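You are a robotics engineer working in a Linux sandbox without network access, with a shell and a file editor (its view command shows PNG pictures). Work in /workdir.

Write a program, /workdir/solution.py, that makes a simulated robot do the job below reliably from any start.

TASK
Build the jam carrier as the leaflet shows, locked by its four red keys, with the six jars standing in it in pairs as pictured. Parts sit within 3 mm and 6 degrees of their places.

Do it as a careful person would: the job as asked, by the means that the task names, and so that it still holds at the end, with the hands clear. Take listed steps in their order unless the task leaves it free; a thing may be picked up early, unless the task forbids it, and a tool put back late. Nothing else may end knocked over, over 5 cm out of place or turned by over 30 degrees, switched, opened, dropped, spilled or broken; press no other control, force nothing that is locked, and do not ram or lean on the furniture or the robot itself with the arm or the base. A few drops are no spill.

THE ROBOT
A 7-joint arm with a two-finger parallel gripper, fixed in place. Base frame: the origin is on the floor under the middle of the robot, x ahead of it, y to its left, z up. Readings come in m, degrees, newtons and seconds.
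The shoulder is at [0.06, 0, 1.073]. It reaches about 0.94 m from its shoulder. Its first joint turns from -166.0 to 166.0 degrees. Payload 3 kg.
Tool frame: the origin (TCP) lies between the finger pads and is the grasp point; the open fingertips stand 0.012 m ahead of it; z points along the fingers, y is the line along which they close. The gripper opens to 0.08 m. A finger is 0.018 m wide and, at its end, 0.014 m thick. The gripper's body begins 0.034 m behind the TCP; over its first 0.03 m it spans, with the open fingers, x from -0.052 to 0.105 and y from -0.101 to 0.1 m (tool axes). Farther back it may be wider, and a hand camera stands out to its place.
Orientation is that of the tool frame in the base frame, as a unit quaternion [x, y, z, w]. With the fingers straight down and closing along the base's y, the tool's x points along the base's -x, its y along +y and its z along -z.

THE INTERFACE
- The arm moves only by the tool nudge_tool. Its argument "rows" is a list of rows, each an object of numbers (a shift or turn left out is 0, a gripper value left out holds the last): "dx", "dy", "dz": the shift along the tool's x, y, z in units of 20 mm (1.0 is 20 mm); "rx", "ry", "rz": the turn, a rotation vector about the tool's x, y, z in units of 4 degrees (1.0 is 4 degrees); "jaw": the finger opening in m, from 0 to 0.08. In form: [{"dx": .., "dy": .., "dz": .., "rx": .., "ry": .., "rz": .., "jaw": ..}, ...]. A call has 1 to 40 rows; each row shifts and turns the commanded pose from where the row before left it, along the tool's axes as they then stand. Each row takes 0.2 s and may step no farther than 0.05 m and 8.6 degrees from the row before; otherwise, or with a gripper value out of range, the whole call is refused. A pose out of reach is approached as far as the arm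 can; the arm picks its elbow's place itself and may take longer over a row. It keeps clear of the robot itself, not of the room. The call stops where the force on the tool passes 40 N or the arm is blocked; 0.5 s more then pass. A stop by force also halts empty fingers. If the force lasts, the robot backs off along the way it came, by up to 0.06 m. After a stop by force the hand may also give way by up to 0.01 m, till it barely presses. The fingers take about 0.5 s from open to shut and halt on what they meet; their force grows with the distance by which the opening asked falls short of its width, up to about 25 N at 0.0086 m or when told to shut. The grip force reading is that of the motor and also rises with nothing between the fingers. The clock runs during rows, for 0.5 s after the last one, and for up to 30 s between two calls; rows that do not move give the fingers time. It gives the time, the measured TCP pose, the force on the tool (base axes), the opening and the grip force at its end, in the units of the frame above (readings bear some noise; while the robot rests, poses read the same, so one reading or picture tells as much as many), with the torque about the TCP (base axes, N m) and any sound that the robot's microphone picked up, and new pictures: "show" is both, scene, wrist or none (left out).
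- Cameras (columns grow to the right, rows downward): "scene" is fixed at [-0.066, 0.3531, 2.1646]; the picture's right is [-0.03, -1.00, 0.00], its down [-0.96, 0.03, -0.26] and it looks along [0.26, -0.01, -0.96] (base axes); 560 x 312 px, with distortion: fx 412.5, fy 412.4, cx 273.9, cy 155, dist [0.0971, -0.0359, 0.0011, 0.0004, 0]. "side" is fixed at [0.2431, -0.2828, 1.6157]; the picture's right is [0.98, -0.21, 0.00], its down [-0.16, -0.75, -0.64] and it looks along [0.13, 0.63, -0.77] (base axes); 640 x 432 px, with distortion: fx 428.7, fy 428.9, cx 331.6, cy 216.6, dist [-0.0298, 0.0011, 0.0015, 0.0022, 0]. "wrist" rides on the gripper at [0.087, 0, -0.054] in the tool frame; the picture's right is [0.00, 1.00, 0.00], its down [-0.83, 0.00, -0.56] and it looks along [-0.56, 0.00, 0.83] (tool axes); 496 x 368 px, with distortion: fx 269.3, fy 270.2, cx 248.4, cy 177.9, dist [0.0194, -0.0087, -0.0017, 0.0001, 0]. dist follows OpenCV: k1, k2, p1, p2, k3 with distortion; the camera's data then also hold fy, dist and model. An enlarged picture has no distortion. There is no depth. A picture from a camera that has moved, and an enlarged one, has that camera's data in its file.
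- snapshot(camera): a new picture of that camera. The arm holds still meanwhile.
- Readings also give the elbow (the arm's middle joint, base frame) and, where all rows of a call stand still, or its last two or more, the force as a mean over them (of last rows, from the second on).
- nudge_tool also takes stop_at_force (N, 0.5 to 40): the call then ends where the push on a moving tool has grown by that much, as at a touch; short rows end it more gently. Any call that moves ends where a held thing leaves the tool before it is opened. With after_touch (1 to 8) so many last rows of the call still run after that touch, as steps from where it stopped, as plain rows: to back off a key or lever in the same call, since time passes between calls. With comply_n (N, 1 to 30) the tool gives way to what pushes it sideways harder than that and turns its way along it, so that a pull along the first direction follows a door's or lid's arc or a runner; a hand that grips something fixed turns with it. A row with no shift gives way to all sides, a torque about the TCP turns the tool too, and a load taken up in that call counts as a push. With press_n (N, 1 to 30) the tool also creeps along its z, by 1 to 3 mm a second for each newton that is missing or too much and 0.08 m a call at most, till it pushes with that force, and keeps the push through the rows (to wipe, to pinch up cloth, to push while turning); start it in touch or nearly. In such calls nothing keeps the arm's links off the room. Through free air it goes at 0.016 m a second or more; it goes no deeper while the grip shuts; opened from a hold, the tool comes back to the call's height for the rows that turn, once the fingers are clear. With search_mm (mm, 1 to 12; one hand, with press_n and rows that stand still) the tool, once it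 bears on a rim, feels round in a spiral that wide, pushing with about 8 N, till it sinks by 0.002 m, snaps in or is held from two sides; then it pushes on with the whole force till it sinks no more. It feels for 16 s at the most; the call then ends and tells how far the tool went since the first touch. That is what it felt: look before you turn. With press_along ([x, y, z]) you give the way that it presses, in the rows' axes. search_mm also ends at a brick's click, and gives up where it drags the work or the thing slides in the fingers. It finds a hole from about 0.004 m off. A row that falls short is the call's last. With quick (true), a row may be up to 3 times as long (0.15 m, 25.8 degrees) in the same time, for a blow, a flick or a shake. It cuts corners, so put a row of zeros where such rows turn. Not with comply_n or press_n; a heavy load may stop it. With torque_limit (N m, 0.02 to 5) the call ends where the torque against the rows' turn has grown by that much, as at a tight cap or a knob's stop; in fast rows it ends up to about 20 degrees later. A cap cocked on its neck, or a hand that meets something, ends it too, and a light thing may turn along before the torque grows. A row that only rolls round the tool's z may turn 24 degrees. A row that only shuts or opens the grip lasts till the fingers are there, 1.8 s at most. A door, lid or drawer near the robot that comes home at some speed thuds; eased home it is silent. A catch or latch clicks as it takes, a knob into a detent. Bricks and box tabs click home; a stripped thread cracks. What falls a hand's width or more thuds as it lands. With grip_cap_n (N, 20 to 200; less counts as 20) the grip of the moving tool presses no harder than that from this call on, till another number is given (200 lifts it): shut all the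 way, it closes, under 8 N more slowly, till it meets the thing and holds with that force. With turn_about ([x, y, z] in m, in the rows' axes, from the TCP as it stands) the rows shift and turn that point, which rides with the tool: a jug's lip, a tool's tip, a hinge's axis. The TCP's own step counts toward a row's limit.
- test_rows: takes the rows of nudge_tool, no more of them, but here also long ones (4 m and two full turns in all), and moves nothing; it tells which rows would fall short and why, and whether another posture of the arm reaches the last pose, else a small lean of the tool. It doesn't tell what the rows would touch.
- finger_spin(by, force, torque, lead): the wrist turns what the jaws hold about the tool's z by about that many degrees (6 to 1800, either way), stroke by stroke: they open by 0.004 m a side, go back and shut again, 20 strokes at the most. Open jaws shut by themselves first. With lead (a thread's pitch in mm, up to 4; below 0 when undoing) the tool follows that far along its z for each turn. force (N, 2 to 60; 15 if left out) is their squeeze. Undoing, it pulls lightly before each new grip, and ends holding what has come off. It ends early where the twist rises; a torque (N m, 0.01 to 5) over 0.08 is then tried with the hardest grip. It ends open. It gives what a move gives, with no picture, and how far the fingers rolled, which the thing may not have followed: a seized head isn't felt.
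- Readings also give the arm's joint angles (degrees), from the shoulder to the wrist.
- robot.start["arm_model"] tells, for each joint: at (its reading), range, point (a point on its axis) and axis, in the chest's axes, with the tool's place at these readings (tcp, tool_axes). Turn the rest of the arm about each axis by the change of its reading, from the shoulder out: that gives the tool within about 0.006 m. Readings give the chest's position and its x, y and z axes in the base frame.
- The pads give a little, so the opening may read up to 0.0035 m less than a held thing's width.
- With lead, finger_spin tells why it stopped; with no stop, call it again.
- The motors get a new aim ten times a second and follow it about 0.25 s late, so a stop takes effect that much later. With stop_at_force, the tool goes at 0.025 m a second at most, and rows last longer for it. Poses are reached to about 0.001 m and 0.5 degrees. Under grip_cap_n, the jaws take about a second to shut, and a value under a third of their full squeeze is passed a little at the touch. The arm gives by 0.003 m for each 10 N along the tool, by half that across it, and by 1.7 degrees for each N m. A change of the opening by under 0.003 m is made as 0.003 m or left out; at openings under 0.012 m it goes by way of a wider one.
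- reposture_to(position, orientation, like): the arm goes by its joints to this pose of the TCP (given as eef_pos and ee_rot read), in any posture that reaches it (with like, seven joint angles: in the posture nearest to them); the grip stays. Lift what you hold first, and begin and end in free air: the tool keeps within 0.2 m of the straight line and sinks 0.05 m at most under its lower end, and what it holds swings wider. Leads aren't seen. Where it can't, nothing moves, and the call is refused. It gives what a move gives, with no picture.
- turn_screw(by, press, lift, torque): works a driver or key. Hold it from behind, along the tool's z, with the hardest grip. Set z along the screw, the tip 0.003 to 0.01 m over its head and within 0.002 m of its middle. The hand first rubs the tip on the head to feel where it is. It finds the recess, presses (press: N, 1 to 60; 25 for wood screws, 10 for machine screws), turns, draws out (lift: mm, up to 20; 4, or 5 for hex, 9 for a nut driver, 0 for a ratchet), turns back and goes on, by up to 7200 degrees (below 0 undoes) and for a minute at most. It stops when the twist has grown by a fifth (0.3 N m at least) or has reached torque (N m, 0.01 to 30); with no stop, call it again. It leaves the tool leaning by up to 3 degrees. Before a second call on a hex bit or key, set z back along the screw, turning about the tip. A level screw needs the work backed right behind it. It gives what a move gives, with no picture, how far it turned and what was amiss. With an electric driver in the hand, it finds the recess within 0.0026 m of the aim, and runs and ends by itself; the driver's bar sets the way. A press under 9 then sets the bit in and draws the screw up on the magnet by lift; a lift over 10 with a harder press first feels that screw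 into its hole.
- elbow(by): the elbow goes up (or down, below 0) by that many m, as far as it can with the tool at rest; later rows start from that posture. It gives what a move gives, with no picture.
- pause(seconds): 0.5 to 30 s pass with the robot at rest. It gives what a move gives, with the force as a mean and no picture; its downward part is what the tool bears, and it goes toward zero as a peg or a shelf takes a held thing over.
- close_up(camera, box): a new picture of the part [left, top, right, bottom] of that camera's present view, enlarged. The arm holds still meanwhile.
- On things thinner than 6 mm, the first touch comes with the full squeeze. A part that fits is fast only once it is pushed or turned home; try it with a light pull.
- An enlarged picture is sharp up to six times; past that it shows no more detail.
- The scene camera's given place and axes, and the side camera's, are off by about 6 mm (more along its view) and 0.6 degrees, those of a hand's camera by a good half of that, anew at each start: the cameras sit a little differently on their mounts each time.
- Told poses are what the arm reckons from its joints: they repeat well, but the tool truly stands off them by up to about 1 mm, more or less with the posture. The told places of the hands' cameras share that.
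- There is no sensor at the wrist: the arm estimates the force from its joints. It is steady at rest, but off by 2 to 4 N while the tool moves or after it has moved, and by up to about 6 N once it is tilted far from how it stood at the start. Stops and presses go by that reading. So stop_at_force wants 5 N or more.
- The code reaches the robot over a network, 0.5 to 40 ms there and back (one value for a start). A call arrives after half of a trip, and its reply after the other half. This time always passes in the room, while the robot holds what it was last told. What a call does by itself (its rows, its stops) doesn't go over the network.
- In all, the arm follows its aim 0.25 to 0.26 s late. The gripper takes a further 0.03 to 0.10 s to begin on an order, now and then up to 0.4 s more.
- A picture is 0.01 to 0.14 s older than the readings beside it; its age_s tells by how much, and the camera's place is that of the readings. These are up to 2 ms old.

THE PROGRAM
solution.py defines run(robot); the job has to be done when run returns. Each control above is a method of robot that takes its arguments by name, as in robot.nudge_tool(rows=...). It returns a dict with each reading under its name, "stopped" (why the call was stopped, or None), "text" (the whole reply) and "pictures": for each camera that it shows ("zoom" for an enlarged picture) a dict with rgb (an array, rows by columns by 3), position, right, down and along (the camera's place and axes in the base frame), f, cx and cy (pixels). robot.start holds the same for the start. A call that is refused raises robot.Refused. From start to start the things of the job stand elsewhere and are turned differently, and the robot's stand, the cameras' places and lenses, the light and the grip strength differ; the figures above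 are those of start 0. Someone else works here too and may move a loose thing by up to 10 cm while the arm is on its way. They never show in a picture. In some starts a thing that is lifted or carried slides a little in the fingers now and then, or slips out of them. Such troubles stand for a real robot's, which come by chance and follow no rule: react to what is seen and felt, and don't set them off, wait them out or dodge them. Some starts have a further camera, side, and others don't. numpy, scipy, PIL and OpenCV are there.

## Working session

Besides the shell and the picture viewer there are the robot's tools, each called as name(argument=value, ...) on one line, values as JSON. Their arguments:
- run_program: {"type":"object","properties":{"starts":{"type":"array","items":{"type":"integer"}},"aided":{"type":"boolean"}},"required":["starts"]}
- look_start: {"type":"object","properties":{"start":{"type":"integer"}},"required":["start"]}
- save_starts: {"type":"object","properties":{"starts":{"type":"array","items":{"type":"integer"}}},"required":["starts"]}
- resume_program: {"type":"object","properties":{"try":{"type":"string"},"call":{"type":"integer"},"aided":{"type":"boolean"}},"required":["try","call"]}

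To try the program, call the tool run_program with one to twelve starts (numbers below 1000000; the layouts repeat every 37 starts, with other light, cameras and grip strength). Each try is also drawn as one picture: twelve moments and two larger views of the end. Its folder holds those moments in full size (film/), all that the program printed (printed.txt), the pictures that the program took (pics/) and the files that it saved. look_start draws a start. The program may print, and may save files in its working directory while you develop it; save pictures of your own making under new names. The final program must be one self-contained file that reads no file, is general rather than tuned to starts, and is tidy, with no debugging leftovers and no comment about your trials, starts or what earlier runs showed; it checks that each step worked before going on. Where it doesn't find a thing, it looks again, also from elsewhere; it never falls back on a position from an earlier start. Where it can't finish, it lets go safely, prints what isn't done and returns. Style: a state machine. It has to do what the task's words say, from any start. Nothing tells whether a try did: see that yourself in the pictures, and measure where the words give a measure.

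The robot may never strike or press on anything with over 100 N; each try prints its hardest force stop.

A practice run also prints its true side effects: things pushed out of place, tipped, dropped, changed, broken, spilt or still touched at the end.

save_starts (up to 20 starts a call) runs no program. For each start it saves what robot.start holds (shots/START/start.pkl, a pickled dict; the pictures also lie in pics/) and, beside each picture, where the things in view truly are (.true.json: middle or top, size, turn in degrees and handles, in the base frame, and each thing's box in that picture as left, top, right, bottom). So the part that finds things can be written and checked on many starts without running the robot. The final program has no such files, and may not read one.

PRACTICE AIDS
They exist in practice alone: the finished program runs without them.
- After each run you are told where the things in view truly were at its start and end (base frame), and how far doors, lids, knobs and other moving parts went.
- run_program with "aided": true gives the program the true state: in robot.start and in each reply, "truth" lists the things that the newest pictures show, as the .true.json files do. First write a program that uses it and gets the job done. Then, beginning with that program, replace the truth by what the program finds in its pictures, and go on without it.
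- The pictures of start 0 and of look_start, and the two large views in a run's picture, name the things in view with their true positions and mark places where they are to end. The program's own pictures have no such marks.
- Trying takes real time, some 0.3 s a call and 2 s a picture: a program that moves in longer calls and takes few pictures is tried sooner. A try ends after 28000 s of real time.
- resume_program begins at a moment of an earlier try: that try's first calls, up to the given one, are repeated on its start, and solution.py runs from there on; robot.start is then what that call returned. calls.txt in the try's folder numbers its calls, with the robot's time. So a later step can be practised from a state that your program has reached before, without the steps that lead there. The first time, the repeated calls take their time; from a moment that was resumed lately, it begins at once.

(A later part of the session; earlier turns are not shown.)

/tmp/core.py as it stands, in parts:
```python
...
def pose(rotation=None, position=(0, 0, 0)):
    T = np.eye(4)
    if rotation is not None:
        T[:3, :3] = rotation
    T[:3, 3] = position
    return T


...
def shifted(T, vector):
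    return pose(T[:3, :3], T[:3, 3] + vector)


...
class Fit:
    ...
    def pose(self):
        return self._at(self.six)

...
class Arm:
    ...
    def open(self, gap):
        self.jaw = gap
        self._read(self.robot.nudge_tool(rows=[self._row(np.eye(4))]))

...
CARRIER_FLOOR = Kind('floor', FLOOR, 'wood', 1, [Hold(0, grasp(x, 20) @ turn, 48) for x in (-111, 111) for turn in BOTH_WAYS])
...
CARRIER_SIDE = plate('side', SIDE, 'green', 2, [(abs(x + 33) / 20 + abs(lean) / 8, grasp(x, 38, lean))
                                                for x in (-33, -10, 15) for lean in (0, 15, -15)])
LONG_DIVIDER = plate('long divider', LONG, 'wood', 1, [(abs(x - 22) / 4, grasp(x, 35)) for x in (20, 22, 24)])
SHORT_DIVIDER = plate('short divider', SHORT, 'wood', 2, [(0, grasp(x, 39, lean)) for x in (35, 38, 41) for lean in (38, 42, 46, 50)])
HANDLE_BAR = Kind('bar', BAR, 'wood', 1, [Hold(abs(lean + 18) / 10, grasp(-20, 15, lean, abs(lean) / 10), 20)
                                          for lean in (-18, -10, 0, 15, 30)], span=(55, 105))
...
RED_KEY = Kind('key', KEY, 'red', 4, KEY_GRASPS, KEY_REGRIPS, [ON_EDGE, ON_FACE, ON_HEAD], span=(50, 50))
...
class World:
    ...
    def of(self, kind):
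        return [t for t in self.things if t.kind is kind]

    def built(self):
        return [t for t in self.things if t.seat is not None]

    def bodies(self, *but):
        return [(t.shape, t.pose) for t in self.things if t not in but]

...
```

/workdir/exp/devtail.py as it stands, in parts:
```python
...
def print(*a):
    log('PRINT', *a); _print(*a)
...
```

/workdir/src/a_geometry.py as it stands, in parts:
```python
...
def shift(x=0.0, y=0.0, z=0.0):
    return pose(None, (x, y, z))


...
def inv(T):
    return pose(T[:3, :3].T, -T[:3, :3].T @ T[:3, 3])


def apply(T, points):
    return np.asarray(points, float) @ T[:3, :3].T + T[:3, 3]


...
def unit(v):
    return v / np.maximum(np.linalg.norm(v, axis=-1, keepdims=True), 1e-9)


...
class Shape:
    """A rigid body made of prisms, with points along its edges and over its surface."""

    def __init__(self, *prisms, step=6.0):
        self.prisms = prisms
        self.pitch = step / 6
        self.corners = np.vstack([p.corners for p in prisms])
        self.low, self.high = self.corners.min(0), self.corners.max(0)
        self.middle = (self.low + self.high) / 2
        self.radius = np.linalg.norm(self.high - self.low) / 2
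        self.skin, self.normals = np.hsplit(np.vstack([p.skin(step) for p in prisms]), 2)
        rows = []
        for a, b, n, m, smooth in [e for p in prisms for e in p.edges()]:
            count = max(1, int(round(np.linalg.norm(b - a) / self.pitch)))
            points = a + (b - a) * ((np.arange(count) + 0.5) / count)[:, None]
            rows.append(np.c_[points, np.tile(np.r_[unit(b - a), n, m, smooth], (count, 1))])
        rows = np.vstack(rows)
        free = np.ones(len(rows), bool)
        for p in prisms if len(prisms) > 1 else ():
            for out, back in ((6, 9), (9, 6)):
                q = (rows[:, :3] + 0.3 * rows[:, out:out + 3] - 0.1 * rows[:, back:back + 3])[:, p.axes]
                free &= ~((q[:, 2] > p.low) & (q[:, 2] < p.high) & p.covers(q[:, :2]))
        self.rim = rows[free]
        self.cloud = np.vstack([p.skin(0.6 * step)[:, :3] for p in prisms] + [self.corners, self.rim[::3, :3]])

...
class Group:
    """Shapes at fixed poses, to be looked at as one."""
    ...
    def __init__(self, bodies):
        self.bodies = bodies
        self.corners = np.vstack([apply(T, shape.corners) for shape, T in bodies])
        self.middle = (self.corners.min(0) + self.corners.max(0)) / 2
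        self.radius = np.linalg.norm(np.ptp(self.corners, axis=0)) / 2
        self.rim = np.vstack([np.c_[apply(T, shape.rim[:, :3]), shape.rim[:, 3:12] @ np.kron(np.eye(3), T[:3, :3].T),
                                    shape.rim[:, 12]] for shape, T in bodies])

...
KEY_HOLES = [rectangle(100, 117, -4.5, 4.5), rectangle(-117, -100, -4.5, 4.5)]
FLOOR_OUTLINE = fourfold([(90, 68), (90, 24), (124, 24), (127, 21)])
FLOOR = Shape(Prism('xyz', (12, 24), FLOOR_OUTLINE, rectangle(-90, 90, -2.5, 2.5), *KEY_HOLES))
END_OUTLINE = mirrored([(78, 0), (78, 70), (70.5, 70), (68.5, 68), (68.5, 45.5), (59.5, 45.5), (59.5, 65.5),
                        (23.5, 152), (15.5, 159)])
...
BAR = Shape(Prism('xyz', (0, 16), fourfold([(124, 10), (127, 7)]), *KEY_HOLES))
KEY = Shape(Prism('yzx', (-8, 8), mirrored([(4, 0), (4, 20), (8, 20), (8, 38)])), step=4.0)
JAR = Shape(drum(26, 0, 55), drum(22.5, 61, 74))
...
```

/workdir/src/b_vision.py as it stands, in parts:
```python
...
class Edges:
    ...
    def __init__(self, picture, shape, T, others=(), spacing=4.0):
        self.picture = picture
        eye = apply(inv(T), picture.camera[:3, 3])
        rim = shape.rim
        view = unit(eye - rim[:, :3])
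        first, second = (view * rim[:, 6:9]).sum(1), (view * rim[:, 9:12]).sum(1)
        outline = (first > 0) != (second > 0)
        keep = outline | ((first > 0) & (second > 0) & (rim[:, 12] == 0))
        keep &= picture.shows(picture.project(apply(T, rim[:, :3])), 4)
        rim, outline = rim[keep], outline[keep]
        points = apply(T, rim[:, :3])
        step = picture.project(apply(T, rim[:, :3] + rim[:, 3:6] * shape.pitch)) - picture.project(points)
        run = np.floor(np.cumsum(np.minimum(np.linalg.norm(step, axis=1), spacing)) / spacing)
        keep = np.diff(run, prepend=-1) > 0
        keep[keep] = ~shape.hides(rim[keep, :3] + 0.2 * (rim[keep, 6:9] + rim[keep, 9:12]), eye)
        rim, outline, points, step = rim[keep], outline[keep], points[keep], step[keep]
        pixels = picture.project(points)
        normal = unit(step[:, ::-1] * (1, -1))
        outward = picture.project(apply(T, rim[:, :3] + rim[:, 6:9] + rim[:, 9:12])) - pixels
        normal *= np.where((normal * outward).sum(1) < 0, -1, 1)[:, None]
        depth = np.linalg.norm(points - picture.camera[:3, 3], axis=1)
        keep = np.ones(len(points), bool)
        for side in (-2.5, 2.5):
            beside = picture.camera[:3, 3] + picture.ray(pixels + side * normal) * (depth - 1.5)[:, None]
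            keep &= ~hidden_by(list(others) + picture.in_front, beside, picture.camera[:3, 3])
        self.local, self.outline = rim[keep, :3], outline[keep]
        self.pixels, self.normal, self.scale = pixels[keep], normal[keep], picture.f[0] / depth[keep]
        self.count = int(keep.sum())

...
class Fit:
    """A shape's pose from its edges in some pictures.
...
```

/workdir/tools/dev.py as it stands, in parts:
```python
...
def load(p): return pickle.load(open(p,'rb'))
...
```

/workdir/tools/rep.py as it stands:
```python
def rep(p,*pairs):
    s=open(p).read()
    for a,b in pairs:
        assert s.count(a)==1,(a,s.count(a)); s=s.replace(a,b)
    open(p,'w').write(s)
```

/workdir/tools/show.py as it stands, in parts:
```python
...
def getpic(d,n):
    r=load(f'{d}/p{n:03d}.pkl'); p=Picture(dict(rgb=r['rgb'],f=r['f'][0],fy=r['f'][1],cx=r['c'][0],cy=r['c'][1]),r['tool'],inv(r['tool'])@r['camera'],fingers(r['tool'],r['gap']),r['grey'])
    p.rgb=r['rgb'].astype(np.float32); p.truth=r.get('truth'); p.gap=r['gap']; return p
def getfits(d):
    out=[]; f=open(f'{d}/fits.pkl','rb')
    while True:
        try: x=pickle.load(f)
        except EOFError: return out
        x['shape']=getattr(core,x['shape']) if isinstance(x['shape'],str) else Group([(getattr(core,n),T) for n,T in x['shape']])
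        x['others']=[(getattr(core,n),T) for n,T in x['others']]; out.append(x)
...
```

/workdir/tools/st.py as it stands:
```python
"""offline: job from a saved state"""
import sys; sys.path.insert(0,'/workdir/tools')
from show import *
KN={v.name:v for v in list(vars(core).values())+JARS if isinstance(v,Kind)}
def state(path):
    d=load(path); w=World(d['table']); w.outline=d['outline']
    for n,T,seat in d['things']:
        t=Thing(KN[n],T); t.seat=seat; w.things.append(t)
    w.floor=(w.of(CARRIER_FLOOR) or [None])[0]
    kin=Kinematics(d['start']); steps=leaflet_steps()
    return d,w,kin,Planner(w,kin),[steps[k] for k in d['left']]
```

View /workdir/pics/m.png

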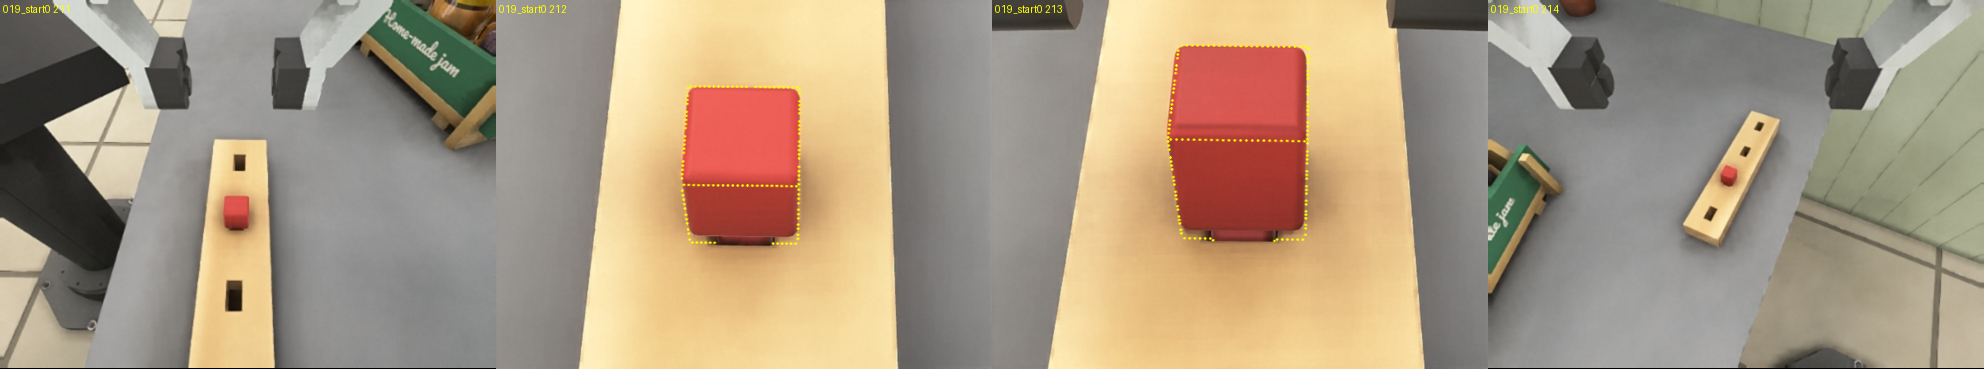

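```bash
cd /workdir && python - <<'E'
import json
for s in range(20):
    t=json.load(open(f'shots/{s}/pics/000_scene.true.json'))['things']
    print(s,[(e['size'],e['foot_top_z'],e['tilt']) for e in t if 'key' in e['name']][:2])
E
L=runs/019_start6/log.txt; for c in 169 283 399 616 642; do n=$(grep -n "TROUBLE.*call $c " $L | head -1 | cut -d: -f1); echo "--- $c"; sed -n "$((n-9)),$((n+1))p" $L | cut -c1-190; done
```

```text
0 [([0.016, 0.016, 0.038], [0.74, 0.778], 0), ([0.016, 0.016, 0.038], [0.744, 0.782], 0)]
1 [([0.016, 0.016, 0.038], [0.744, 0.782], 0), ([0.016, 0.016, 0.038], [0.74, 0.778], 0)]
2 [([0.016, 0.016, 0.038], [0.74, 0.778], 0), ([0.016, 0.016, 0.038], [0.74, 0.778], 0)]
3 [([0.016, 0.016, 0.038], [0.744, 0.782], 0), ([0.016, 0.016, 0.038], [0.74, 0.778], 0)]
4 [([0.016, 0.016, 0.038], [0.74, 0.778], 0), ([0.016, 0.016, 0.038], [0.74, 0.778], 0)]
5 [([0.016, 0.016, 0.038], [0.74, 0.778], 0), ([0.016, 0.016, 0.038], [0.74, 0.778], 0)]
6 [([0.016, 0.016, 0.038], [0.743, 0.782], 6), ([0.016, 0.016, 0.038], [0.74, 0.778], 0)]
7 [([0.016, 0.016, 0.038], [0.74, 0.778], 0), ([0.016, 0.016, 0.038], [0.74, 0.778], 0)]
8 [([0.016, 0.016, 0.038], [0.74, 0.778], 0), ([0.016, 0.016, 0.038], [0.74, 0.778], 0)]
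9 [([0.016, 0.016, 0.038], [0.74, 0.778], 0), ([0.016, 0.016, 0.038], [0.744, 0.782], 0)]
10 [([0.016, 0.016, 0.038], [0.74, 0.778], 0), ([0.016, 0.016, 0.038], [0.744, 0.782], 0)]
11 [([0.016, 0.016, 0.038], [0.74, 0.778], 0), ([0.016, 0.016, 0.038], [0.74, 0.778], 0)]
12 [([0.016, 0.016, 0.038], [0.74, 0.778], 0), ([0.016, 0.016, 0.038], [0.74, 0.778], 0)]
13 [([0.016, 0.016, 0.038], [0.74, 0.778], 0), ([0.016, 0.016, 0.038], [0.74, 0.778], 0)]
14 [([0.016, 0.016, 0.038], [0.74, 0.778], 0), ([0.016, 0.016, 0.038], [0.744, 0.782], 0)]
15 [([0.016, 0.016, 0.038], [0.74, 0.778], 0), ([0.016, 0.016, 0.038], [0.74, 0.778], 0)]
16 [([0.016, 0.016, 0.038], [0.74, 0.778], 0), ([0.016, 0.016, 0.038], [0.74, 0.778], 0)]
17 [([0.016, 0.016, 0.038], [0.74, 0.778], 0), ([0.016, 0.016, 0.038], [0.74, 0.778], 0)]
18 [([0.016, 0.016, 0.038], [0.74, 0.778], 0), ([0.016, 0.016, 0.038], [0.74, 0.778], 0)]
19 [([0.016, 0.016, 0.038], [0.74, 0.778], 0), ([0.016, 0.016, 0.038], [0.744, 0.782], 0)]
--- 169
fit see_carrier group [56] six [0.6 -0.8 0.7 -0. 0.2 0.4] sup 0.86 n 340
fit see_held KEY [57] six [-0.1 -0. 0. -0. 0.1 0.] sup 0.83 n 111
fit see_carrier group [57] six [-0.4 0.4 0.1 0. -0. -0.2] sup 0.85 n 264
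move go True err [0.4 0.3 0.6] ang 0.21 F [1.8 0.1 2.2] gap 15.3 part-seat [-2.6 0.2 23.1 -0.1 1.9 0.2]
move go True err [0.5 0.2 0.9] ang 0.21 F [1.2 0.6 2.1] gap 15.3 part-seat [-2.4 0.2 21.9 -0.1 1.9 0.2]
move go True err [0.1 -0.3 2.2] ang 0.21 F [0.5 1. 4.9] gap 15.3 part-seat [-4.4 -0.4 18.7 -0.1 2. 0.2]
STOP nudge_tool stopped in row 3: the force on the tool changed by as much as was asked; the commanded pose now lies on the row's line, as far along as the tool got | clock: 233.1 eef_pos: [
move push False err [0.8 -0.1 13.1] ang 1.62 F [0.5 -0.5 3.] gap 15.3 part-seat [-4.7 -0.1 17.4 0.1 1.6 -0.]
expect 13.7 of 3.0 [-0.2 -0.1 13.4 0.1 1.6 -0.]
TROUBLE the key does not go in call 169 pic 57
== recover key call 169 t 233.1 cpu 33 mb 290 q [120. 61. -48. 94. 7. 56. 110.]
--- 283
fit see_carrier group [90] six [0. 0.2 0.5 -0.1 -0. 0.] sup 0.69 n 292
fit see_held LONG [91] six [-0.4 0. 0.3 -0. -0.1 0.] sup 0.77 n 143
fit see_carrier group [91] six [-0.4 -0.2 0.5 -0. 0. -0.1] sup 0.80 n 116
move go True err [0.5 -0.1 -0.3] ang 0.21 F [0.1 -0.1 2.1] gap 4.1 part-seat [0.6 -0. 6.6 0.1 -0.2 -0.]
move go True err [0.3 -0.1 -0.] ang 0.21 F [0.3 0.4 1.3] gap 4.1 part-seat [0.4 -0. 1.4 0.1 -0.2 -0.]
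move push True err [0.2 0.3 0.7] ang 0.20 F [-0.1 1.2 5.6] gap 4.1 part-seat [0.3 0.4 0.6 0. -0.2 -0.]
fit see_held LONG [92] six [-0.1 -0. 0.3 -0. 0.1 -0.] sup 0.91 n 142
fit see_carrier group [92] six [2.4 0.7 0.6 0. 0. -0.6] sup 0.70 n 30
expect 2.6 of 2.5 [-2.1 -0.4 0.2 0. -0.1 0.6]
TROUBLE the long divider does not go in call 283 pic 92
== recover long divider call 283 t 370.2 cpu 40 mb 290 q [59. 36. 4. 111. -4. 33. -82.]
--- 399
fit see_carrier group [127, 128, 126] six [0.2 0.4 0.6 0. -0. -0.] sup 0.76 n 1534
fit measure LID [127, 128, 126] six [-1.5 -0.5 -0.1 0.2 -0.5 0.] sup 0.85 n 192
RESULT quince jar True [-1. -0.8 -0.1 0.4 -0.4 0.] sup 0.85 n 192
== choose left 9 call 391 t 512.9 cpu 50 mb 290 q [67. 12. -12. 115. 3. 54. -47.]
== locate quince jar call 391 t 512.9 cpu 51 mb 290 q [67. 12. -12. 115. 3. 54. -47.]
fit sight LID [130] six [0. 0.2 0.6 0. -0.1 -0.] sup 0.90 n 152
fit sight LID [130, 131] six [-0.1 -0. 0.2 0. -0. -0.] sup 0.45 n 314
== grip quince jar call 397 t 519.7 cpu 52 mb 290 q [44. 44. -22. 91. 12. 54. -48.]
move grip True err [-0.7 0.5 0.3] ang 0.17 F [-0.2 0.3 1.8] gap 58.9
TROUBLE the fingers have not got the quince jar call 399 pic 131
== recover quince jar call 399 t 522.6 cpu 52 mb 290 q [43. 46. -21. 91. 12. 52. -48.]
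--- 616
== pin_bar key call 612 t 800.2 cpu 71 mb 290 q [48. 24. -10. 98. 41. 78. -126.]
fit see_held KEY [203] six [-0.2 -0. 0.3 0. -0.2 -0.] sup 0.31 n 75
fit see_held KEY [203] six [-1.4 -0. 0.6 0. 3.3 -0.] sup 0.31 n 77
fit see_held KEY [203] six [1.8 -0. -4.3 0. 8. -0.] sup 0.33 n 80
fit see_carrier group [203] six [-0.5 0.4 0.6 0. -0. 0.1] sup 0.72 n 224
fit pin_bar BAR [203] six [3.3 0.4 -0.1 0. 0. -0.1] sup 0.76 n 80
fit see_held KEY [204] six [-0.8 0. -0.3 0. -0.2 -0.] sup 0.22 n 91
fit see_held KEY [204] six [-2.1 0.1 0.1 -0. 2.8 -0.] sup 0.26 n 92
fit see_held KEY [204] six [0.6 0. -1.8 -0. 2.4 -0.] sup 0.24 n 94
TROUBLE the key is not to be seen in the fingers call 616 pic 204
== recover key call 616 t 802.6 cpu 71 mb 290 q [47. 30. -8. 100. 43. 71. -131.]
--- 642
move push True err [-0.6 -0.4 -0.2] ang 0.18 F [-2. 1.8 2.4] gap 15.5 part-seat [-0.7 -0.4 2.8 0. 0.2 0.1]
expect 0.9 of 2.5 [-0.7 -0.4 -0.2 0. 0.2 0.1]
== release key call 631 t 821.3 cpu 72 mb 290 q [24. 64. 8. 76. 77. 121. -136.]
== verify key call 635 t 824.4 cpu 72 mb 290 q [24. 52. 8. 84. 81. 122. -130.]
fit see_carrier group [210, 211, 209] six [0.9 0.5 1. 0.2 -0.2 -0.1] sup 0.69 n 639
fit measure KEY [210, 211, 209] six [-1. -1.4 1. -0.4 1.4 2.2] sup 0.13 n 94
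fit measure KEY [210, 211, 209] six [-1.8 -0.6 5.9 -2.1 -1.7 0.4] sup 0.15 n 65
fit measure KEY [210, 211, 209] six [10.4 -4. 4.3 -12.5 18.7 -16.] sup 0.25 n 59
RESULT key False [-1. -1.4 1. -0.4 1.4 2.2] sup 0.13 n 94
TROUBLE the key is not in its place call 642 pic 211
== recover key call 642 t 835.0 cpu 73 mb 290 q [47. 12. 4. 98. -8. 79. -38.]
```

```bash
cd /workdir && export OMP_NUM_THREADS=1; python tools/show.py runs/019_start6 57 92 130 131 203 204r 209r 210r c4; L=runs/019_start6/log.txt; n=$(grep -n "TROUBLE.*call 399 " $L | head -1 | cut -d: -f1); sed -n "$((n+1)),$((n+14))p" $L | cut -c1-190
```

```text
== recover quince jar call 399 t 522.6 cpu 52 mb 290 q [43. 46. -21. 91. 12. 52. -48.]
move back_off True err [0.1 -0.2 0.3] ang 0.11 F [0.8 -1.4 -0.4] gap 59.2
== search quince jar call 402 t 526.5 cpu 52 mb 290 q [44. 37. -22. 91. 9. 61. -47.]
fit measure LID [132, 133, 134] six [0. 0. 0. 0. 0. 0.] sup 0.00 n 0
fit measure LID [132, 133, 134] six [0. 0. 0. 0. 0. 0.] sup 0.00 n 0
fit measure LID [132, 133, 134] six [0. 0. 0. 0. 0. 0.] sup 0.00 n 0
FOUND quince jar [132, 133, 134] (array([773.1, 295.2, 776.9]), 'up', array([0., 0., 1.]))
FOUND quince jar [135, 136] None
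== choose left 9 call 414 t 541.8 cpu 53 mb 290 q [11. 32. 7. 95. 3. 49. -48.]
== locate quince jar call 414 t 541.8 cpu 54 mb 290 q [11. 32. 7. 95. 3. 49. -48.]
fit sight LID [138] six [-0.3 0.4 0.8 0. -0.1 0.] sup 0.89 n 154
fit sight LID [138, 139] six [-0.1 -0. 0.3 0. 0. 0.] sup 0.87 n 316
== grip quince jar call 420 t 548.1 cpu 54 mb 290 q [16. 56. 12. 68. -22. 54. -105.]
move grip True err [0.2 -0.4 -0.] ang 0.21 F [-0.2 -0.2 1.9] gap 58.9
```

View /workdir/pics/m.png

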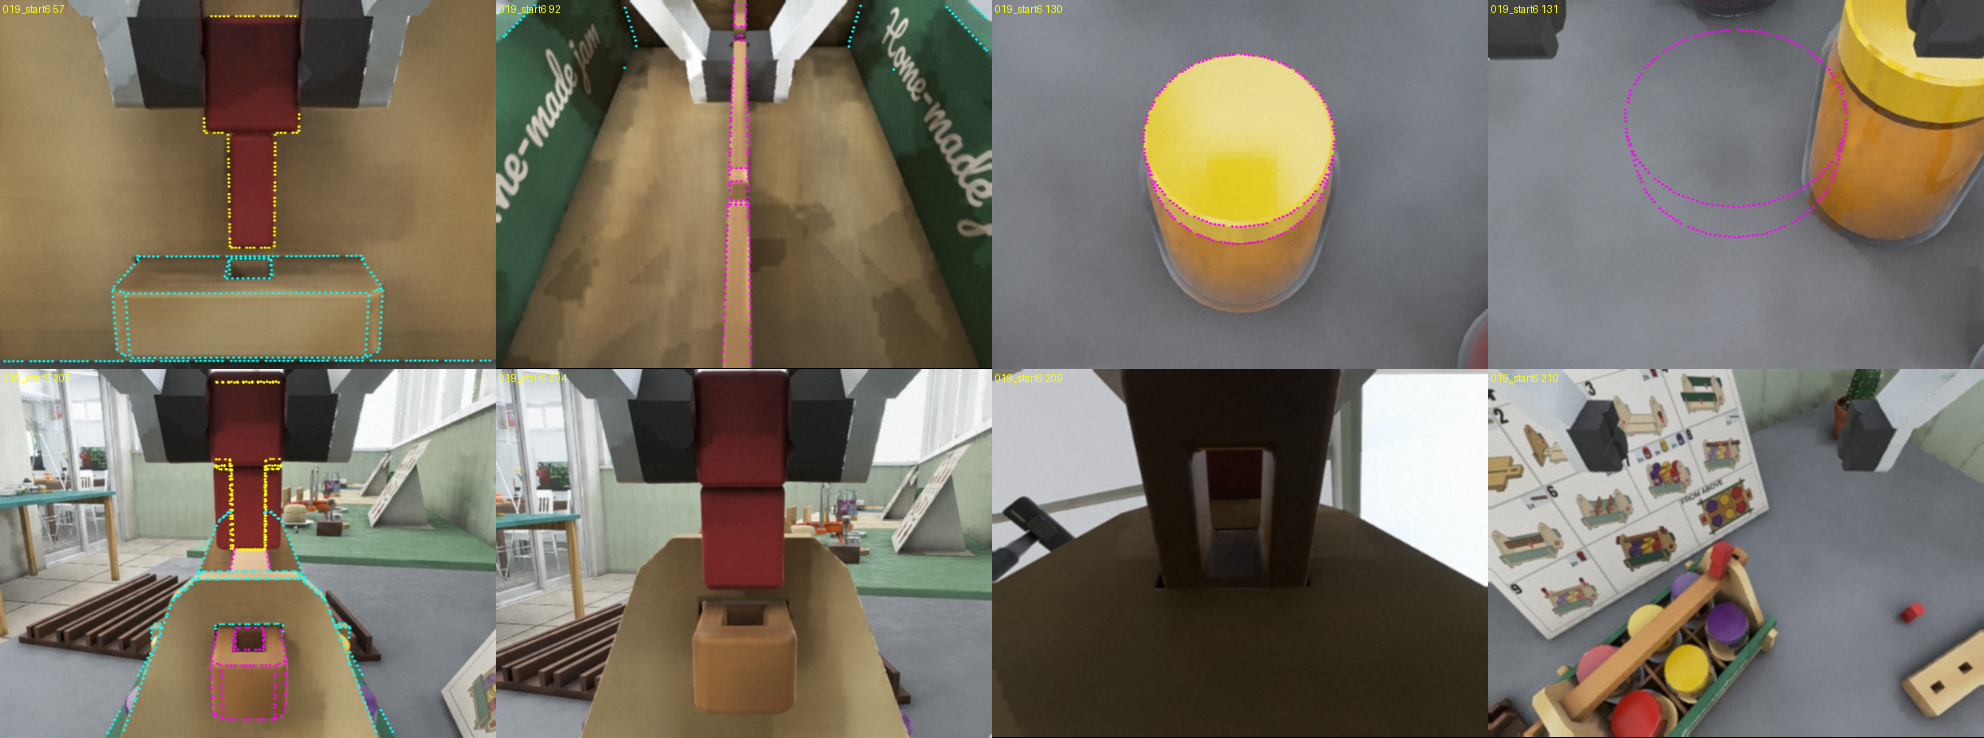

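```bash
cd /workdir && export OMP_NUM_THREADS=1; cp -r src /tmp/src_019 && python - <<'E'
import sys; sys.path.insert(0,'tools')
from rep import rep
rep('src/a_geometry.py',
('''    """A rigid body made of prisms, with points along its edges and over its surface."""

    def __init__(self, *prisms, step=6.0):''','''    """A rigid body made of prisms, with points along its edges and over its surface; `bevel` is the edges' radius."""

    def __init__(self, *prisms, step=6.0, bevel=0.0):'''),
("np.r_[unit(b - a), n, m, smooth]","np.r_[unit(b - a), n, m, smooth, bevel]"),
("shape.rim[:, 12]] for","shape.rim[:, 12:]] for"))
rep('src/b_vision.py',
('''        rim, outline, points, step = rim[keep], outline[keep], points[keep], step[keep]
        pixels''','''        rim, outline, step = rim[keep], outline[keep], step[keep]
        out, across = rim[:, 6:9] + rim[:, 9:12], np.cross(rim[:, 3:6], eye - rim[:, :3])
        bulge = unit(np.where(outline[:, None], across * (across * out).sum(1, keepdims=True), out))
        rim[:, :3] += rim[:, 13:] * (bulge - 2 * out / (out * out).sum(1, keepdims=True))
        points = apply(T, rim[:, :3])
        pixels'''))
E
cat > /tmp/bev.py <<'E'
import sys; sys.path.insert(0,'/workdir/tools')
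from show import *
name=sys.argv[1]; who=sys.argv[2]; S=getattr(core,name); cases=[]
for s in (0,1,4,6,9,12):
    d=f'runs/019_start{s}'; F=getfits(d)
    for i,x in enumerate(F):
        if x['shape'] is S and x['who']==who and (who!='see_held' or F[i-1]['who']=='sight') and (who!='sight' or len(x['pics'])==2) and (who!='measure' or x['slack'][0]<2): cases.append((d,x,[getpic(d,n) for n in x['pics']]))
print(len(cases))
for r in eval(sys.argv[3]):
    S.rim[:,13]=r; out=[]
    for d,x,pics in cases:
        sl=np.array(x['slack'],float); sl[:3]=np.where(sl[:3]>0.5,3,sl[:3])
        f=Fit(S,x['guess'],pics,sl,x['frame'],x['others'],x['colour'])
        if f.support>0.45: out.append(np.r_[f.six,f.support])
    out=np.array(out); print(r,len(out),'median',np.median(out,0),'mad',1.48*np.median(np.abs(out-np.median(out,0)),0)[:6],'sup %.3f'%out[:,6].mean())
E
python /tmp/bev.py KEY see_held "[0,1,1.5,2,2.5]"; python /tmp/bev.py KEY sight "[0,1,1.5,2,2.5]"; python /tmp/bev.py KEY measure "[0,1,1.5,2,2.5]"
```

```text
34
0 33 median [-1.68  0.01 -0.37  0.01  0.26  0.01  0.9 ] mad [1.46 0.14 1.32 0.11 0.72 0.05] sup 0.874
1 33 median [-0.36  0.01 -1.12 -0.    0.42  0.    0.9 ] mad [0.67 0.16 0.99 0.09 0.64 0.06] sup 0.878
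1.5 33 median [ 0.36  0.03 -1.57 -0.    0.36  0.    0.89] mad [0.69 0.14 0.82 0.09 0.67 0.06] sup 0.872
2 33 median [ 0.8   0.06 -2.06  0.01  0.15  0.01  0.89] mad [0.92 0.17 0.94 0.12 0.56 0.07] sup 0.870
2.5 33 median [ 1.2   0.01 -2.32 -0.01  0.13  0.01  0.88] mad [1.04 0.16 1.04 0.1  0.49 0.06] sup 0.867
35
0 35 median [-0.6   0.    0.99 -0.    0.02  0.08  0.77] mad [1.   0.18 1.89 0.16 0.33 0.56] sup 0.743
1 35 median [-1.15 -0.02  2.11  0.03 -0.15  0.02  0.83] mad [1.29 0.23 1.39 0.12 0.35 0.42] sup 0.798
1.5 35 median [-1.57 -0.01  2.62  0.04 -0.14  0.    0.86] mad [1.47 0.25 1.2  0.16 0.28 0.51] sup 0.824
2 35 median [-1.98 -0.02  3.1   0.03 -0.06  0.02  0.86] mad [1.46 0.25 1.24 0.17 0.25 0.38] sup 0.828
2.5 35 median [-2.23 -0.02  3.35  0.06  0.02  0.15  0.82] mad [1.51 0.26 1.32 0.16 0.29 0.51] sup 0.813
41
0 35 median [ 0.38 -0.18 -0.76 -0.09 -0.04 -0.03  0.65] mad [1.47 0.44 0.68 0.37 1.04 0.89] sup 0.658
1 36 median [-0.09 -0.22 -0.65 -0.05 -0.6  -0.14  0.66] mad [1.29 0.53 0.56 0.38 1.63 0.69] sup 0.657
1.5 36 median [-0.17 -0.15 -0.48  0.08 -0.37  0.06  0.67] mad [0.97 0.48 0.58 0.34 2.26 0.59] sup 0.653
2 35 median [-0.43 -0.13 -0.4   0.06 -0.47  0.14  0.68] mad [0.75 0.46 0.54 0.49 2.34 0.65] sup 0.669
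2.5 35 median [-0.62 -0.11 -0.3  -0.03 -0.05  0.16  0.68] mad [0.86 0.42 0.45 0.58 2.15 0.59] sup 0.654
```

```bash
cd /workdir && export OMP_NUM_THREADS=1; cat > /tmp/bev2.py <<'E'
import sys; sys.path.insert(0,'/workdir/tools')
from show import *
name=sys.argv[1]; S=getattr(core,name); cases=[]
for s in (0,1,4,6,9,12):
    d=f'runs/019_start{s}'; F=getfits(d); table=load(d+'/state_end.pkl')['table']
    for i,x in enumerate(F):
        if x['shape'] is S and x['who']=='see_held' and F[i-1]['who']=='sight' and x['guess'] is not None and F[i-1]['pose'][2,2]>0.99:
            cases.append((s,table,F[i-1],[getpic(d,n) for n in F[i-1]['pics']],x,[getpic(d,n) for n in x['pics']]))
print(name,len(cases),sorted(set((c[0],round(c[1],1)) for c in cases)))
for r in eval(sys.argv[2]):
    S.rim[:,13]=r; out=[]
    for s,table,a,pa,b,pb in cases:
        sl=np.array(a['slack'],float); sl[:3]=3
        f=Fit(S,a['pose'],pa,sl,a['frame'],a['others'],a['colour'])
        g0=shifted(b['guess'],f.pose[:3,3]-a['pose'][:3,3])
        sl=np.array(b['slack'],float); sl[[0,2]]=3
        g=Fit(S,g0,pb,sl,b['frame'],b['others'],b['colour'])
        z=f.pose[2,3]-740
        if name=='KEY' and a['pose'][2,3]-table>1.5: z-=4
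        if name in('END','SIDE','LONG','SHORT'): z-=8
        if min(f.support,g.support)>0.45: out.append(np.r_[z,g.six[[0,2]],f.support,g.support])
    out=np.array(out); print(' ',r,len(out),'z,heldx,heldz,sup',np.median(out,0),'mad',1.48*np.median(np.abs(out-np.median(out,0)),0)[:3],'sup',out[:,3:].mean(0).round(3)*100)
E
(python /tmp/bev2.py KEY "[0,1,1.5,2,2.5]"; python /tmp/bev2.py BAR "[0,1,1.5,2,2.5]";  python /tmp/bev2.py END "[0,0.7,1.2,1.7]") > /tmp/o1 & (python /tmp/bev2.py SIDE "[0,0.5,1,1.5]"; python /tmp/bev2.py LONG "[0,0.5,1,1.5]"; python /tmp/bev2.py SHORT "[0,0.5,1,1.5]"; python /tmp/bev2.py LID "[0,0.5,1,1.5,2]") > /tmp/o2; wait; cat /tmp/o1 /tmp/o2
```

```text
KEY 32 [(0, np.float64(739.3)), (1, np.float64(740.0)), (4, np.float64(740.1)), (6, np.float64(740.1)), (9, np.float64(739.6)), (12, np.float64(739.2))]
  0 31 z,heldx,heldz,sup [-1.5  -1.69 -0.07  0.77  0.9 ] mad [1.23 1.47 1.14] sup [75.2 87.5]
  1 31 z,heldx,heldz,sup [-0.36 -0.84  0.21  0.84  0.9 ] mad [0.83 0.68 0.67] sup [81.4 88.3]
  1.5 31 z,heldx,heldz,sup [-0.18 -0.42 -0.11  0.87  0.89] mad [0.66 0.45 0.8 ] sup [84.  87.7]
  2 31 z,heldx,heldz,sup [ 0.15 -0.09 -0.06  0.86  0.89] mad [0.51 0.36 0.68] sup [84.6 87.1]
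  2.5 31 z,heldx,heldz,sup [0.56 0.44 0.04 0.85 0.88] mad [0.52 0.74 0.96] sup [82.9 86.8]
BAR 15 [(0, np.float64(739.3)), (1, np.float64(740.0)), (4, np.float64(740.1)), (6, np.float64(740.1)), (9, np.float64(739.6)), (12, np.float64(739.2))]
  0 14 z,heldx,heldz,sup [ 0.13 -0.02  0.39  0.83  0.77] mad [2.17 1.02 0.75] sup [81.6 77.7]
  1 14 z,heldx,heldz,sup [ 0.57 -0.35  0.28  0.84  0.77] mad [7.46 0.95 0.95] sup [82.5 77.3]
  1.5 14 z,heldx,heldz,sup [ 0.84 -0.01  0.28  0.84  0.75] mad [7.11 0.76 0.67] sup [82.4 76.5]
  2 14 z,heldx,heldz,sup [ 1.31 -0.44  0.32  0.84  0.77] mad [7.27 0.89 0.9 ] sup [82.2 76.9]
  2.5 14 z,heldx,heldz,sup [ 1.68 -0.13  0.22  0.82  0.76] mad [7.18 1.1  0.81] sup [81.6 76.1]
END 13 [(0, np.float64(739.3)), (1, np.float64(740.0)), (4, np.float64(740.1)), (6, np.float64(740.1)), (9, np.float64(739.6)), (12, np.float64(739.2))]
  0 13 z,heldx,heldz,sup [0.76 0.17 0.68 0.89 0.87] mad [0.63 0.52 0.37] sup [87.1 87.8]
  0.7 13 z,heldx,heldz,sup [1.24 0.25 0.55 0.89 0.87] mad [0.66 0.47 0.39] sup [86.6 87.5]
  1.2 13 z,heldx,heldz,sup [1.49 0.58 0.39 0.89 0.86] mad [0.82 0.93 0.46] sup [85.8 86.6]
  1.7 13 z,heldx,heldz,sup [1.67 0.98 0.25 0.88 0.86] mad [1.08 1.3  0.77] sup [84.9 86.5]
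SIDE 12 [(0, np.float64(739.3)), (1, np.float64(740.0)), (4, np.float64(740.1)), (6, np.float64(740.1)), (9, np.float64(739.6)), (12, np.float64(739.2))]
  0 12 z,heldx,heldz,sup [0.15 0.07 0.09 0.91 0.92] mad [0.84 0.23 0.79] sup [90.8 91.6]
  0.5 12 z,heldx,heldz,sup [ 0.53  0.11 -0.11  0.91  0.92] mad [0.6  0.12 0.59] sup [90.8 91.8]
  1 12 z,heldx,heldz,sup [ 1.01  0.25 -0.26  0.91  0.92] mad [0.91 0.33 0.56] sup [90.2 91.6]
  1.5 12 z,heldx,heldz,sup [ 1.54  0.34 -0.4   0.9   0.91] mad [1.2  0.25 0.55] sup [89.7 90.7]
LONG 7 [(0, np.float64(739.3)), (1, np.float64(740.0)), (4, np.float64(740.1)), (6, np.float64(740.1)), (9, np.float64(739.6)), (12, np.float64(739.2))]
  0 7 z,heldx,heldz,sup [ 0.42 -0.17  0.05  0.94  0.93] mad [0.7  0.59 1.4 ] sup [88.2 90.2]
  0.5 7 z,heldx,heldz,sup [ 0.62  0.05 -0.28  0.94  0.93] mad [0.83 0.61 1.36] sup [88.2 90.3]
  1 7 z,heldx,heldz,sup [ 0.79  0.65 -0.42  0.94  0.9 ] mad [0.76 0.76 1.21] sup [87.7 89.2]
  1.5 7 z,heldx,heldz,sup [ 0.96  1.51 -1.03  0.93  0.9 ] mad [0.8  1.67 1.59] sup [87.3 88.5]
SHORT 12 [(0, np.float64(739.3)), (1, np.float64(740.0)), (4, np.float64(740.1)), (6, np.float64(740.1)), (9, np.float64(739.6)), (12, np.float64(739.2))]
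  0 12 z,heldx,heldz,sup [-0.06  0.07  0.16  0.94  0.87] mad [0.6  0.22 0.31] sup [93.  88.1]
  0.5 12 z,heldx,heldz,sup [0.33 0.01 0.16 0.94 0.88] mad [0.79 0.34 0.35] sup [92.1 88.3]
  1 12 z,heldx,heldz,sup [0.74 0.05 0.24 0.94 0.88] mad [0.69 0.26 0.55] sup [92.1 88.2]
  1.5 12 z,heldx,heldz,sup [ 1.13 -0.01  0.21  0.94  0.87] mad [0.62 0.22 0.67] sup [91.6 88.3]
LID 44 [(0, np.float64(739.3)), (1, np.float64(740.0)), (4, np.float64(740.1)), (6, np.float64(740.1)), (9, np.float64(739.6)), (12, np.float64(739.2))]
  0 44 z,heldx,heldz,sup [-0.1   0.24 -0.11  0.85  0.9 ] mad [0.47 0.59 0.46] sup [84.6 89.5]
  0.5 44 z,heldx,heldz,sup [ 0.41  0.79 -0.15  0.84  0.9 ] mad [0.43 0.56 0.47] sup [83.9 89.7]
  1 44 z,heldx,heldz,sup [ 0.9   1.24 -0.2   0.82  0.89] mad [0.46 0.59 0.52] sup [81.8 88.7]
  1.5 44 z,heldx,heldz,sup [ 1.41  1.89 -0.22  0.78  0.87] mad [0.42 0.57 0.49] sup [78.3 86.3]
  2 44 z,heldx,heldz,sup [ 1.91  2.58 -0.35  0.74  0.83] mad [0.43 0.7  0.59] sup [74.1 82.6]
```

```bash
cd /workdir && export OMP_NUM_THREADS=1; sed -i "s/and F\[i-1\]\['pose'\]\[2,2\]>0.99:/and abs(F[i-1]['pose'][2,2])>0.99 and F[i-1]['pose'][2,3]<760 and s!=12:/" /tmp/bev2.py; python /tmp/bev2.py BAR "[0,0.5,1,1.5,2,2.5]" & python /tmp/bev.py BAR measure "[0,1,1.5,2]"; wait; python /tmp/bev.py BAR pin_bar "[0,1,1.5,2]"; python tools/show.py runs/019_start1 $(grep -A3 "== locate bar" runs/019_start1/log.txt | grep -o "BAR \[[0-9, ]*\]" | grep -o "[0-9]*" | sort -u | head -4) c2 x2
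```

```text
BAR 6 [(0, np.float64(739.3)), (1, np.float64(740.0)), (4, np.float64(740.1)), (6, np.float64(740.1)), (9, np.float64(739.6))]
  0 6 z,heldx,heldz,sup [-0.53  0.33  0.12  0.87  0.72] mad [0.6  0.6  0.53] sup [88.1 74. ]
  0.5 6 z,heldx,heldz,sup [-0.2   0.24  0.11  0.87  0.73] mad [0.63 0.39 0.57] sup [88.3 75.1]
  1 6 z,heldx,heldz,sup [0.17 0.43 0.1  0.88 0.73] mad [0.72 0.99 0.65] sup [88.7 75.1]
  1.5 6 z,heldx,heldz,sup [0.5  0.39 0.16 0.88 0.72] mad [0.61 0.18 0.37] sup [88.7 73.5]
  2 6 z,heldx,heldz,sup [ 0.88 -0.35  0.31  0.88  0.74] mad [0.74 1.83 1.08] sup [88.6 74.3]
  2.5 6 z,heldx,heldz,sup [ 1.22 -0.13  0.4   0.88  0.73] mad [0.71 2.04 1.02] sup [88.  73.5]
15
0 14 median [ 0.54 -0.12 -1.3   0.2   0.12 -0.06  0.71] mad [1.38 0.36 0.46 0.5  0.4  0.22] sup 0.702
1 14 median [ 0.5  -0.07 -1.05  0.17  0.2  -0.06  0.75] mad [1.3  0.39 0.47 0.5  0.31 0.22] sup 0.753
1.5 14 median [ 0.43 -0.07 -0.71  0.13  0.23 -0.06  0.75] mad [1.3  0.46 0.77 0.46 0.36 0.23] sup 0.750
2 14 median [ 0.35 -0.04 -0.74  0.13  0.27 -0.05  0.73] mad [1.37 0.39 0.57 0.43 0.41 0.23] sup 0.730
29
0 28 median [-0.22  0.02 -0.13  0.02  0.01  0.    0.77] mad [2.53 0.22 0.19 0.03 0.02 0.06] sup 0.764
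1 29 median [ 0.14  0.03 -0.13  0.01  0.03 -0.01  0.79] mad [2.08 0.19 0.27 0.05 0.05 0.07] sup 0.777
1.5 28 median [ 0.37  0.03 -0.01  0.01  0.03 -0.    0.79] mad [1.88 0.24 0.3  0.05 0.03 0.08] sup 0.791
2 28 median [ 0.5   0.03 -0.    0.01  0.02  0.    0.77] mad [2.53 0.21 0.28 0.04 0.03 0.07] sup 0.769
```

View /workdir/pics/m.png

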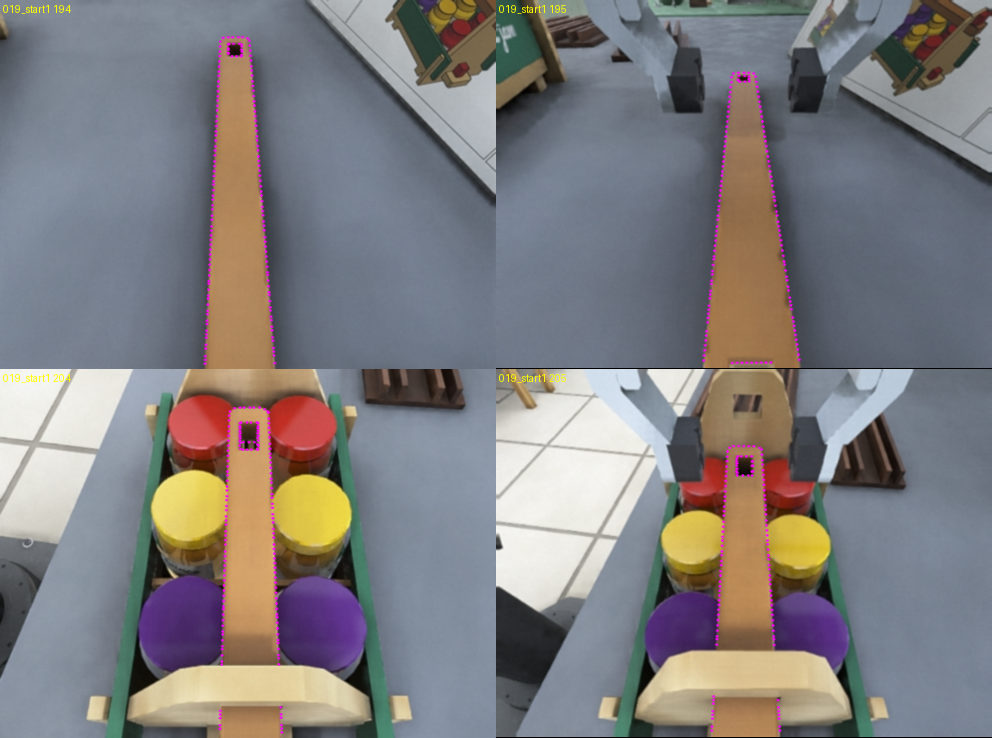

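```bash
cd /workdir && export OMP_NUM_THREADS=1; python - <<'E'
import sys; sys.path.insert(0,'tools')
from rep import rep
rep('src/a_geometry.py',
("*KEY_HOLES))\nKEY","*KEY_HOLES), bevel=1.2)\nKEY"),
("(8, 20), (8, 38)])), step=4.0)","(8, 20), (8, 38)])), step=4.0, bevel=2.0)"))
E
cat > /tmp/barx.py <<'E'
import sys; sys.path.insert(0,'/workdir/tools')
from st import *
for s in (0,1,6,9):
    d=f'runs/019_start{s}'; F=getfits(d); D,w,kin,P,steps=state(d+'/state_end.pkl')
    bar=w.of(HANDLE_BAR)[0]; top=[t for t in w.of(RED_KEY) if t.seat[2,3]>100]
    low=[t for t in w.built() if t.kind in (CARRIER_FLOOR,CARRIER_SIDE,LONG_DIVIDER,SHORT_DIVIDER)]
    seen=[]
    for i,x in enumerate(F):
        if x['who']=='measure' and x['shape'] in (BAR,KEY) and x['pose'][2,3]>850 and x['pics'] not in seen and (x['shape'] is KEY or abs((inv(w.floor.pose)@x['pose'])[0,3])<20):
            seen.append(x['pics']); pics=[getpic(d,n) for n in x['pics']]
            G=Group([(t.shape,t.seat) for t in low]); f=Fit(G,w.floor.pose,pics,(2,2,.7,.1,.1,1),w.floor.pose,w.bodies(*low))
            B=w.floor.pose@shift(0,0,127.5)
            g=Fit(BAR,B,pics,(4,1,1,.3,.3,.3),None,w.bodies(bar),'wood')
            ks=[Fit(KEY,t.pose,pics,(4,1,1,2,3,2),w.floor.pose@shift(*apply(t.seat,KEY.middle)),w.bodies(t),'red') for t in top]
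            print(s,x['pics'],'low',f.six[:3],'%.2f'%f.support,'bar',g.six[:3],'doubt %.2f sup %.2f'%(g.doubt[0],g.support),'keys',[(round(k.six[0],1).item(),round(k.support,2).item()) for k in ks])
E
python /tmp/barx.py
```

```text
0 [200, 201, 199] low [-0.83  0.55  0.26] 0.70 bar [-1.    0.66  0.86] doubt 0.19 sup 0.80 keys [(-0.6, 0.03), (-10.0, 0.07)]
0 [209, 210, 208] low [-0.44  0.04  0.23] 0.66 bar [-6.1   0.38  1.43] doubt 0.21 sup 0.67 keys [(-5.0, 0.76), (-1.5, 0.11)]Traceback (most recent call last):
  File "/tmp/barx.py", line 15, in <module>
    print(s,x['pics'],'low',f.six[:3],'%.2f'%f.support,'bar',g.six[:3],'doubt %.2f sup %.2f'%(g.doubt[0],g.support),'keys',[(round(k.six[0],1).item(),round(k.support,2).item()) for k in ks])
                                                                                                                                                      ^^^^^^^^^^^^^^^^^^^^^^^
AttributeError: 'float' object has no attribute 'item'
```

```bash
cd /workdir && export OMP_NUM_THREADS=1; sed -i "s/\[(round(k.six\[0\],1).item(),round(k.support,2).item()) for k in ks\]/['%.1f (%.2f)'%(k.six[0],k.support) for k in ks]/" /tmp/barx.py; python /tmp/barx.py; ls runs/019_start9 | grep -v "^p[0-9]\|state_"; cat runs/019_start9/printed.txt | head
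```

```text
0 [200, 201, 199] low [-0.83  0.55  0.26] 0.70 bar [-1.    0.66  0.86] doubt 0.19 sup 0.80 keys ['-0.6 (0.03)', '-10.0 (0.07)']
0 [209, 210, 208] low [-0.44  0.04  0.23] 0.66 bar [-6.1   0.38  1.43] doubt 0.21 sup 0.67 keys ['-5.0 (0.76)', '-1.5 (0.11)']
0 [214, 215, 216] low [-0.94 -0.09  1.26] 0.79 bar [0. 0. 0.] doubt 4.00 sup 0.00 keys ['0.0 (0.00)', '0.0 (0.00)']
0 [232, 233, 231] low [-0.07 -0.03  0.58] 0.72 bar [0.02 0.04 0.28] doubt 0.28 sup 0.72 keys ['0.5 (0.78)', '1.1 (0.75)']
0 [234, 235, 236, 237] low [-0.42 -0.09 -0.03] 0.78 bar [ 0.02 -0.07 -0.09] doubt 0.18 sup 0.76 keys ['-0.5 (0.70)', '0.2 (0.72)']
1 [208, 209, 207] low [ 0.57 -0.22 -0.44] 0.69 bar [ 0.12 -0.25 -0.6 ] doubt 0.23 sup 0.77 keys ['-6.9 (0.08)', '0.4 (0.06)']
1 [217, 218, 216] low [ 0.83  0.28 -0.77] 0.70 bar [-2.01 -0.19 -0.98] doubt 0.39 sup 0.73 keys ['-2.5 (0.05)', '-5.5 (0.78)']
1 [226, 227, 225] low [ 0.34 -0.8  -0.15] 0.72 bar [ 1.18 -0.59  0.1 ] doubt 0.25 sup 0.74 keys ['0.4 (0.81)', '0.6 (0.73)']
1 [228, 229, 230, 231] low [ 0.17 -0.02  0.01] 0.81 bar [ 1.3  -0.12 -0.05] doubt 0.14 sup 0.74 keys ['1.1 (0.70)', '1.0 (0.71)']
6 [197, 198, 196] low [-0.05 -0.07 -0.65] 0.74 bar [-0.44 -0.42 -0.88] doubt 0.24 sup 0.80 keys ['-0.7 (0.07)', '-0.0 (0.06)']
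6 [210, 211, 209] low [0.62 1.23 1.33] 0.68 bar [-0.77  0.11  0.68] doubt 0.16 sup 0.72 keys ['-0.3 (0.15)', '0.1 (0.02)']
6 [212, 213, 214] low [ 0.63  0.28 -0.03] 0.74 bar [4.29 0.73 1.  ] doubt 0.18 sup 0.75 keys ['-0.2 (0.09)', '-1.0 (0.04)']
6 [235, 236, 234] low [0.66 0.62 0.06] 0.73 bar [-1.81  0.32  0.41] doubt 0.22 sup 0.80 keys ['-2.8 (0.76)', '0.3 (0.03)']
6 [244, 245, 243] low [ 0.81 -0.08 -0.5 ] 0.72 bar [-0.34  0.19 -0.97] doubt 0.24 sup 0.79 keys ['0.7 (0.88)', '-0.4 (0.82)']
6 [246, 247, 248, 249] low [ 0.23 -0.08  0.02] 0.81 bar [ 0.17  0.08 -0.29] doubt 0.16 sup 0.74 keys ['0.2 (0.65)', '-0.3 (0.65)']
9 [186, 187, 185] low [-1.37  0.01 -0.69] 0.67 bar [-2.66  0.14 -1.04] doubt 0.22 sup 0.74 keys ['-0.9 (0.05)', '-1.0 (0.04)']
9 [195, 196, 194] low [-1.66  0.21 -0.1 ] 0.73 bar [-5.96  0.67 -0.47] doubt 0.22 sup 0.70 keys ['0.4 (0.06)', '-6.3 (0.76)']
9 [204, 205, 203] low [-0.69  0.25 -0.22] 0.69 bar [ 1.35  1.08 -0.28] doubt 0.28 sup 0.72 keys ['3.4 (0.44)', '2.8 (0.59)']
9 [206, 207, 208, 209] low [-0.32 -0.06  0.08] 0.72 bar [ 2.07  0.72 -0.15] doubt 0.17 sup 0.67 keys ['2.6 (0.67)', '2.1 (0.66)']
calls.txt
film
film.png
fits.pkl
log.txt
pics
printed.txt
recs.pkl
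solution.py
steps left 0 troubles 1
```

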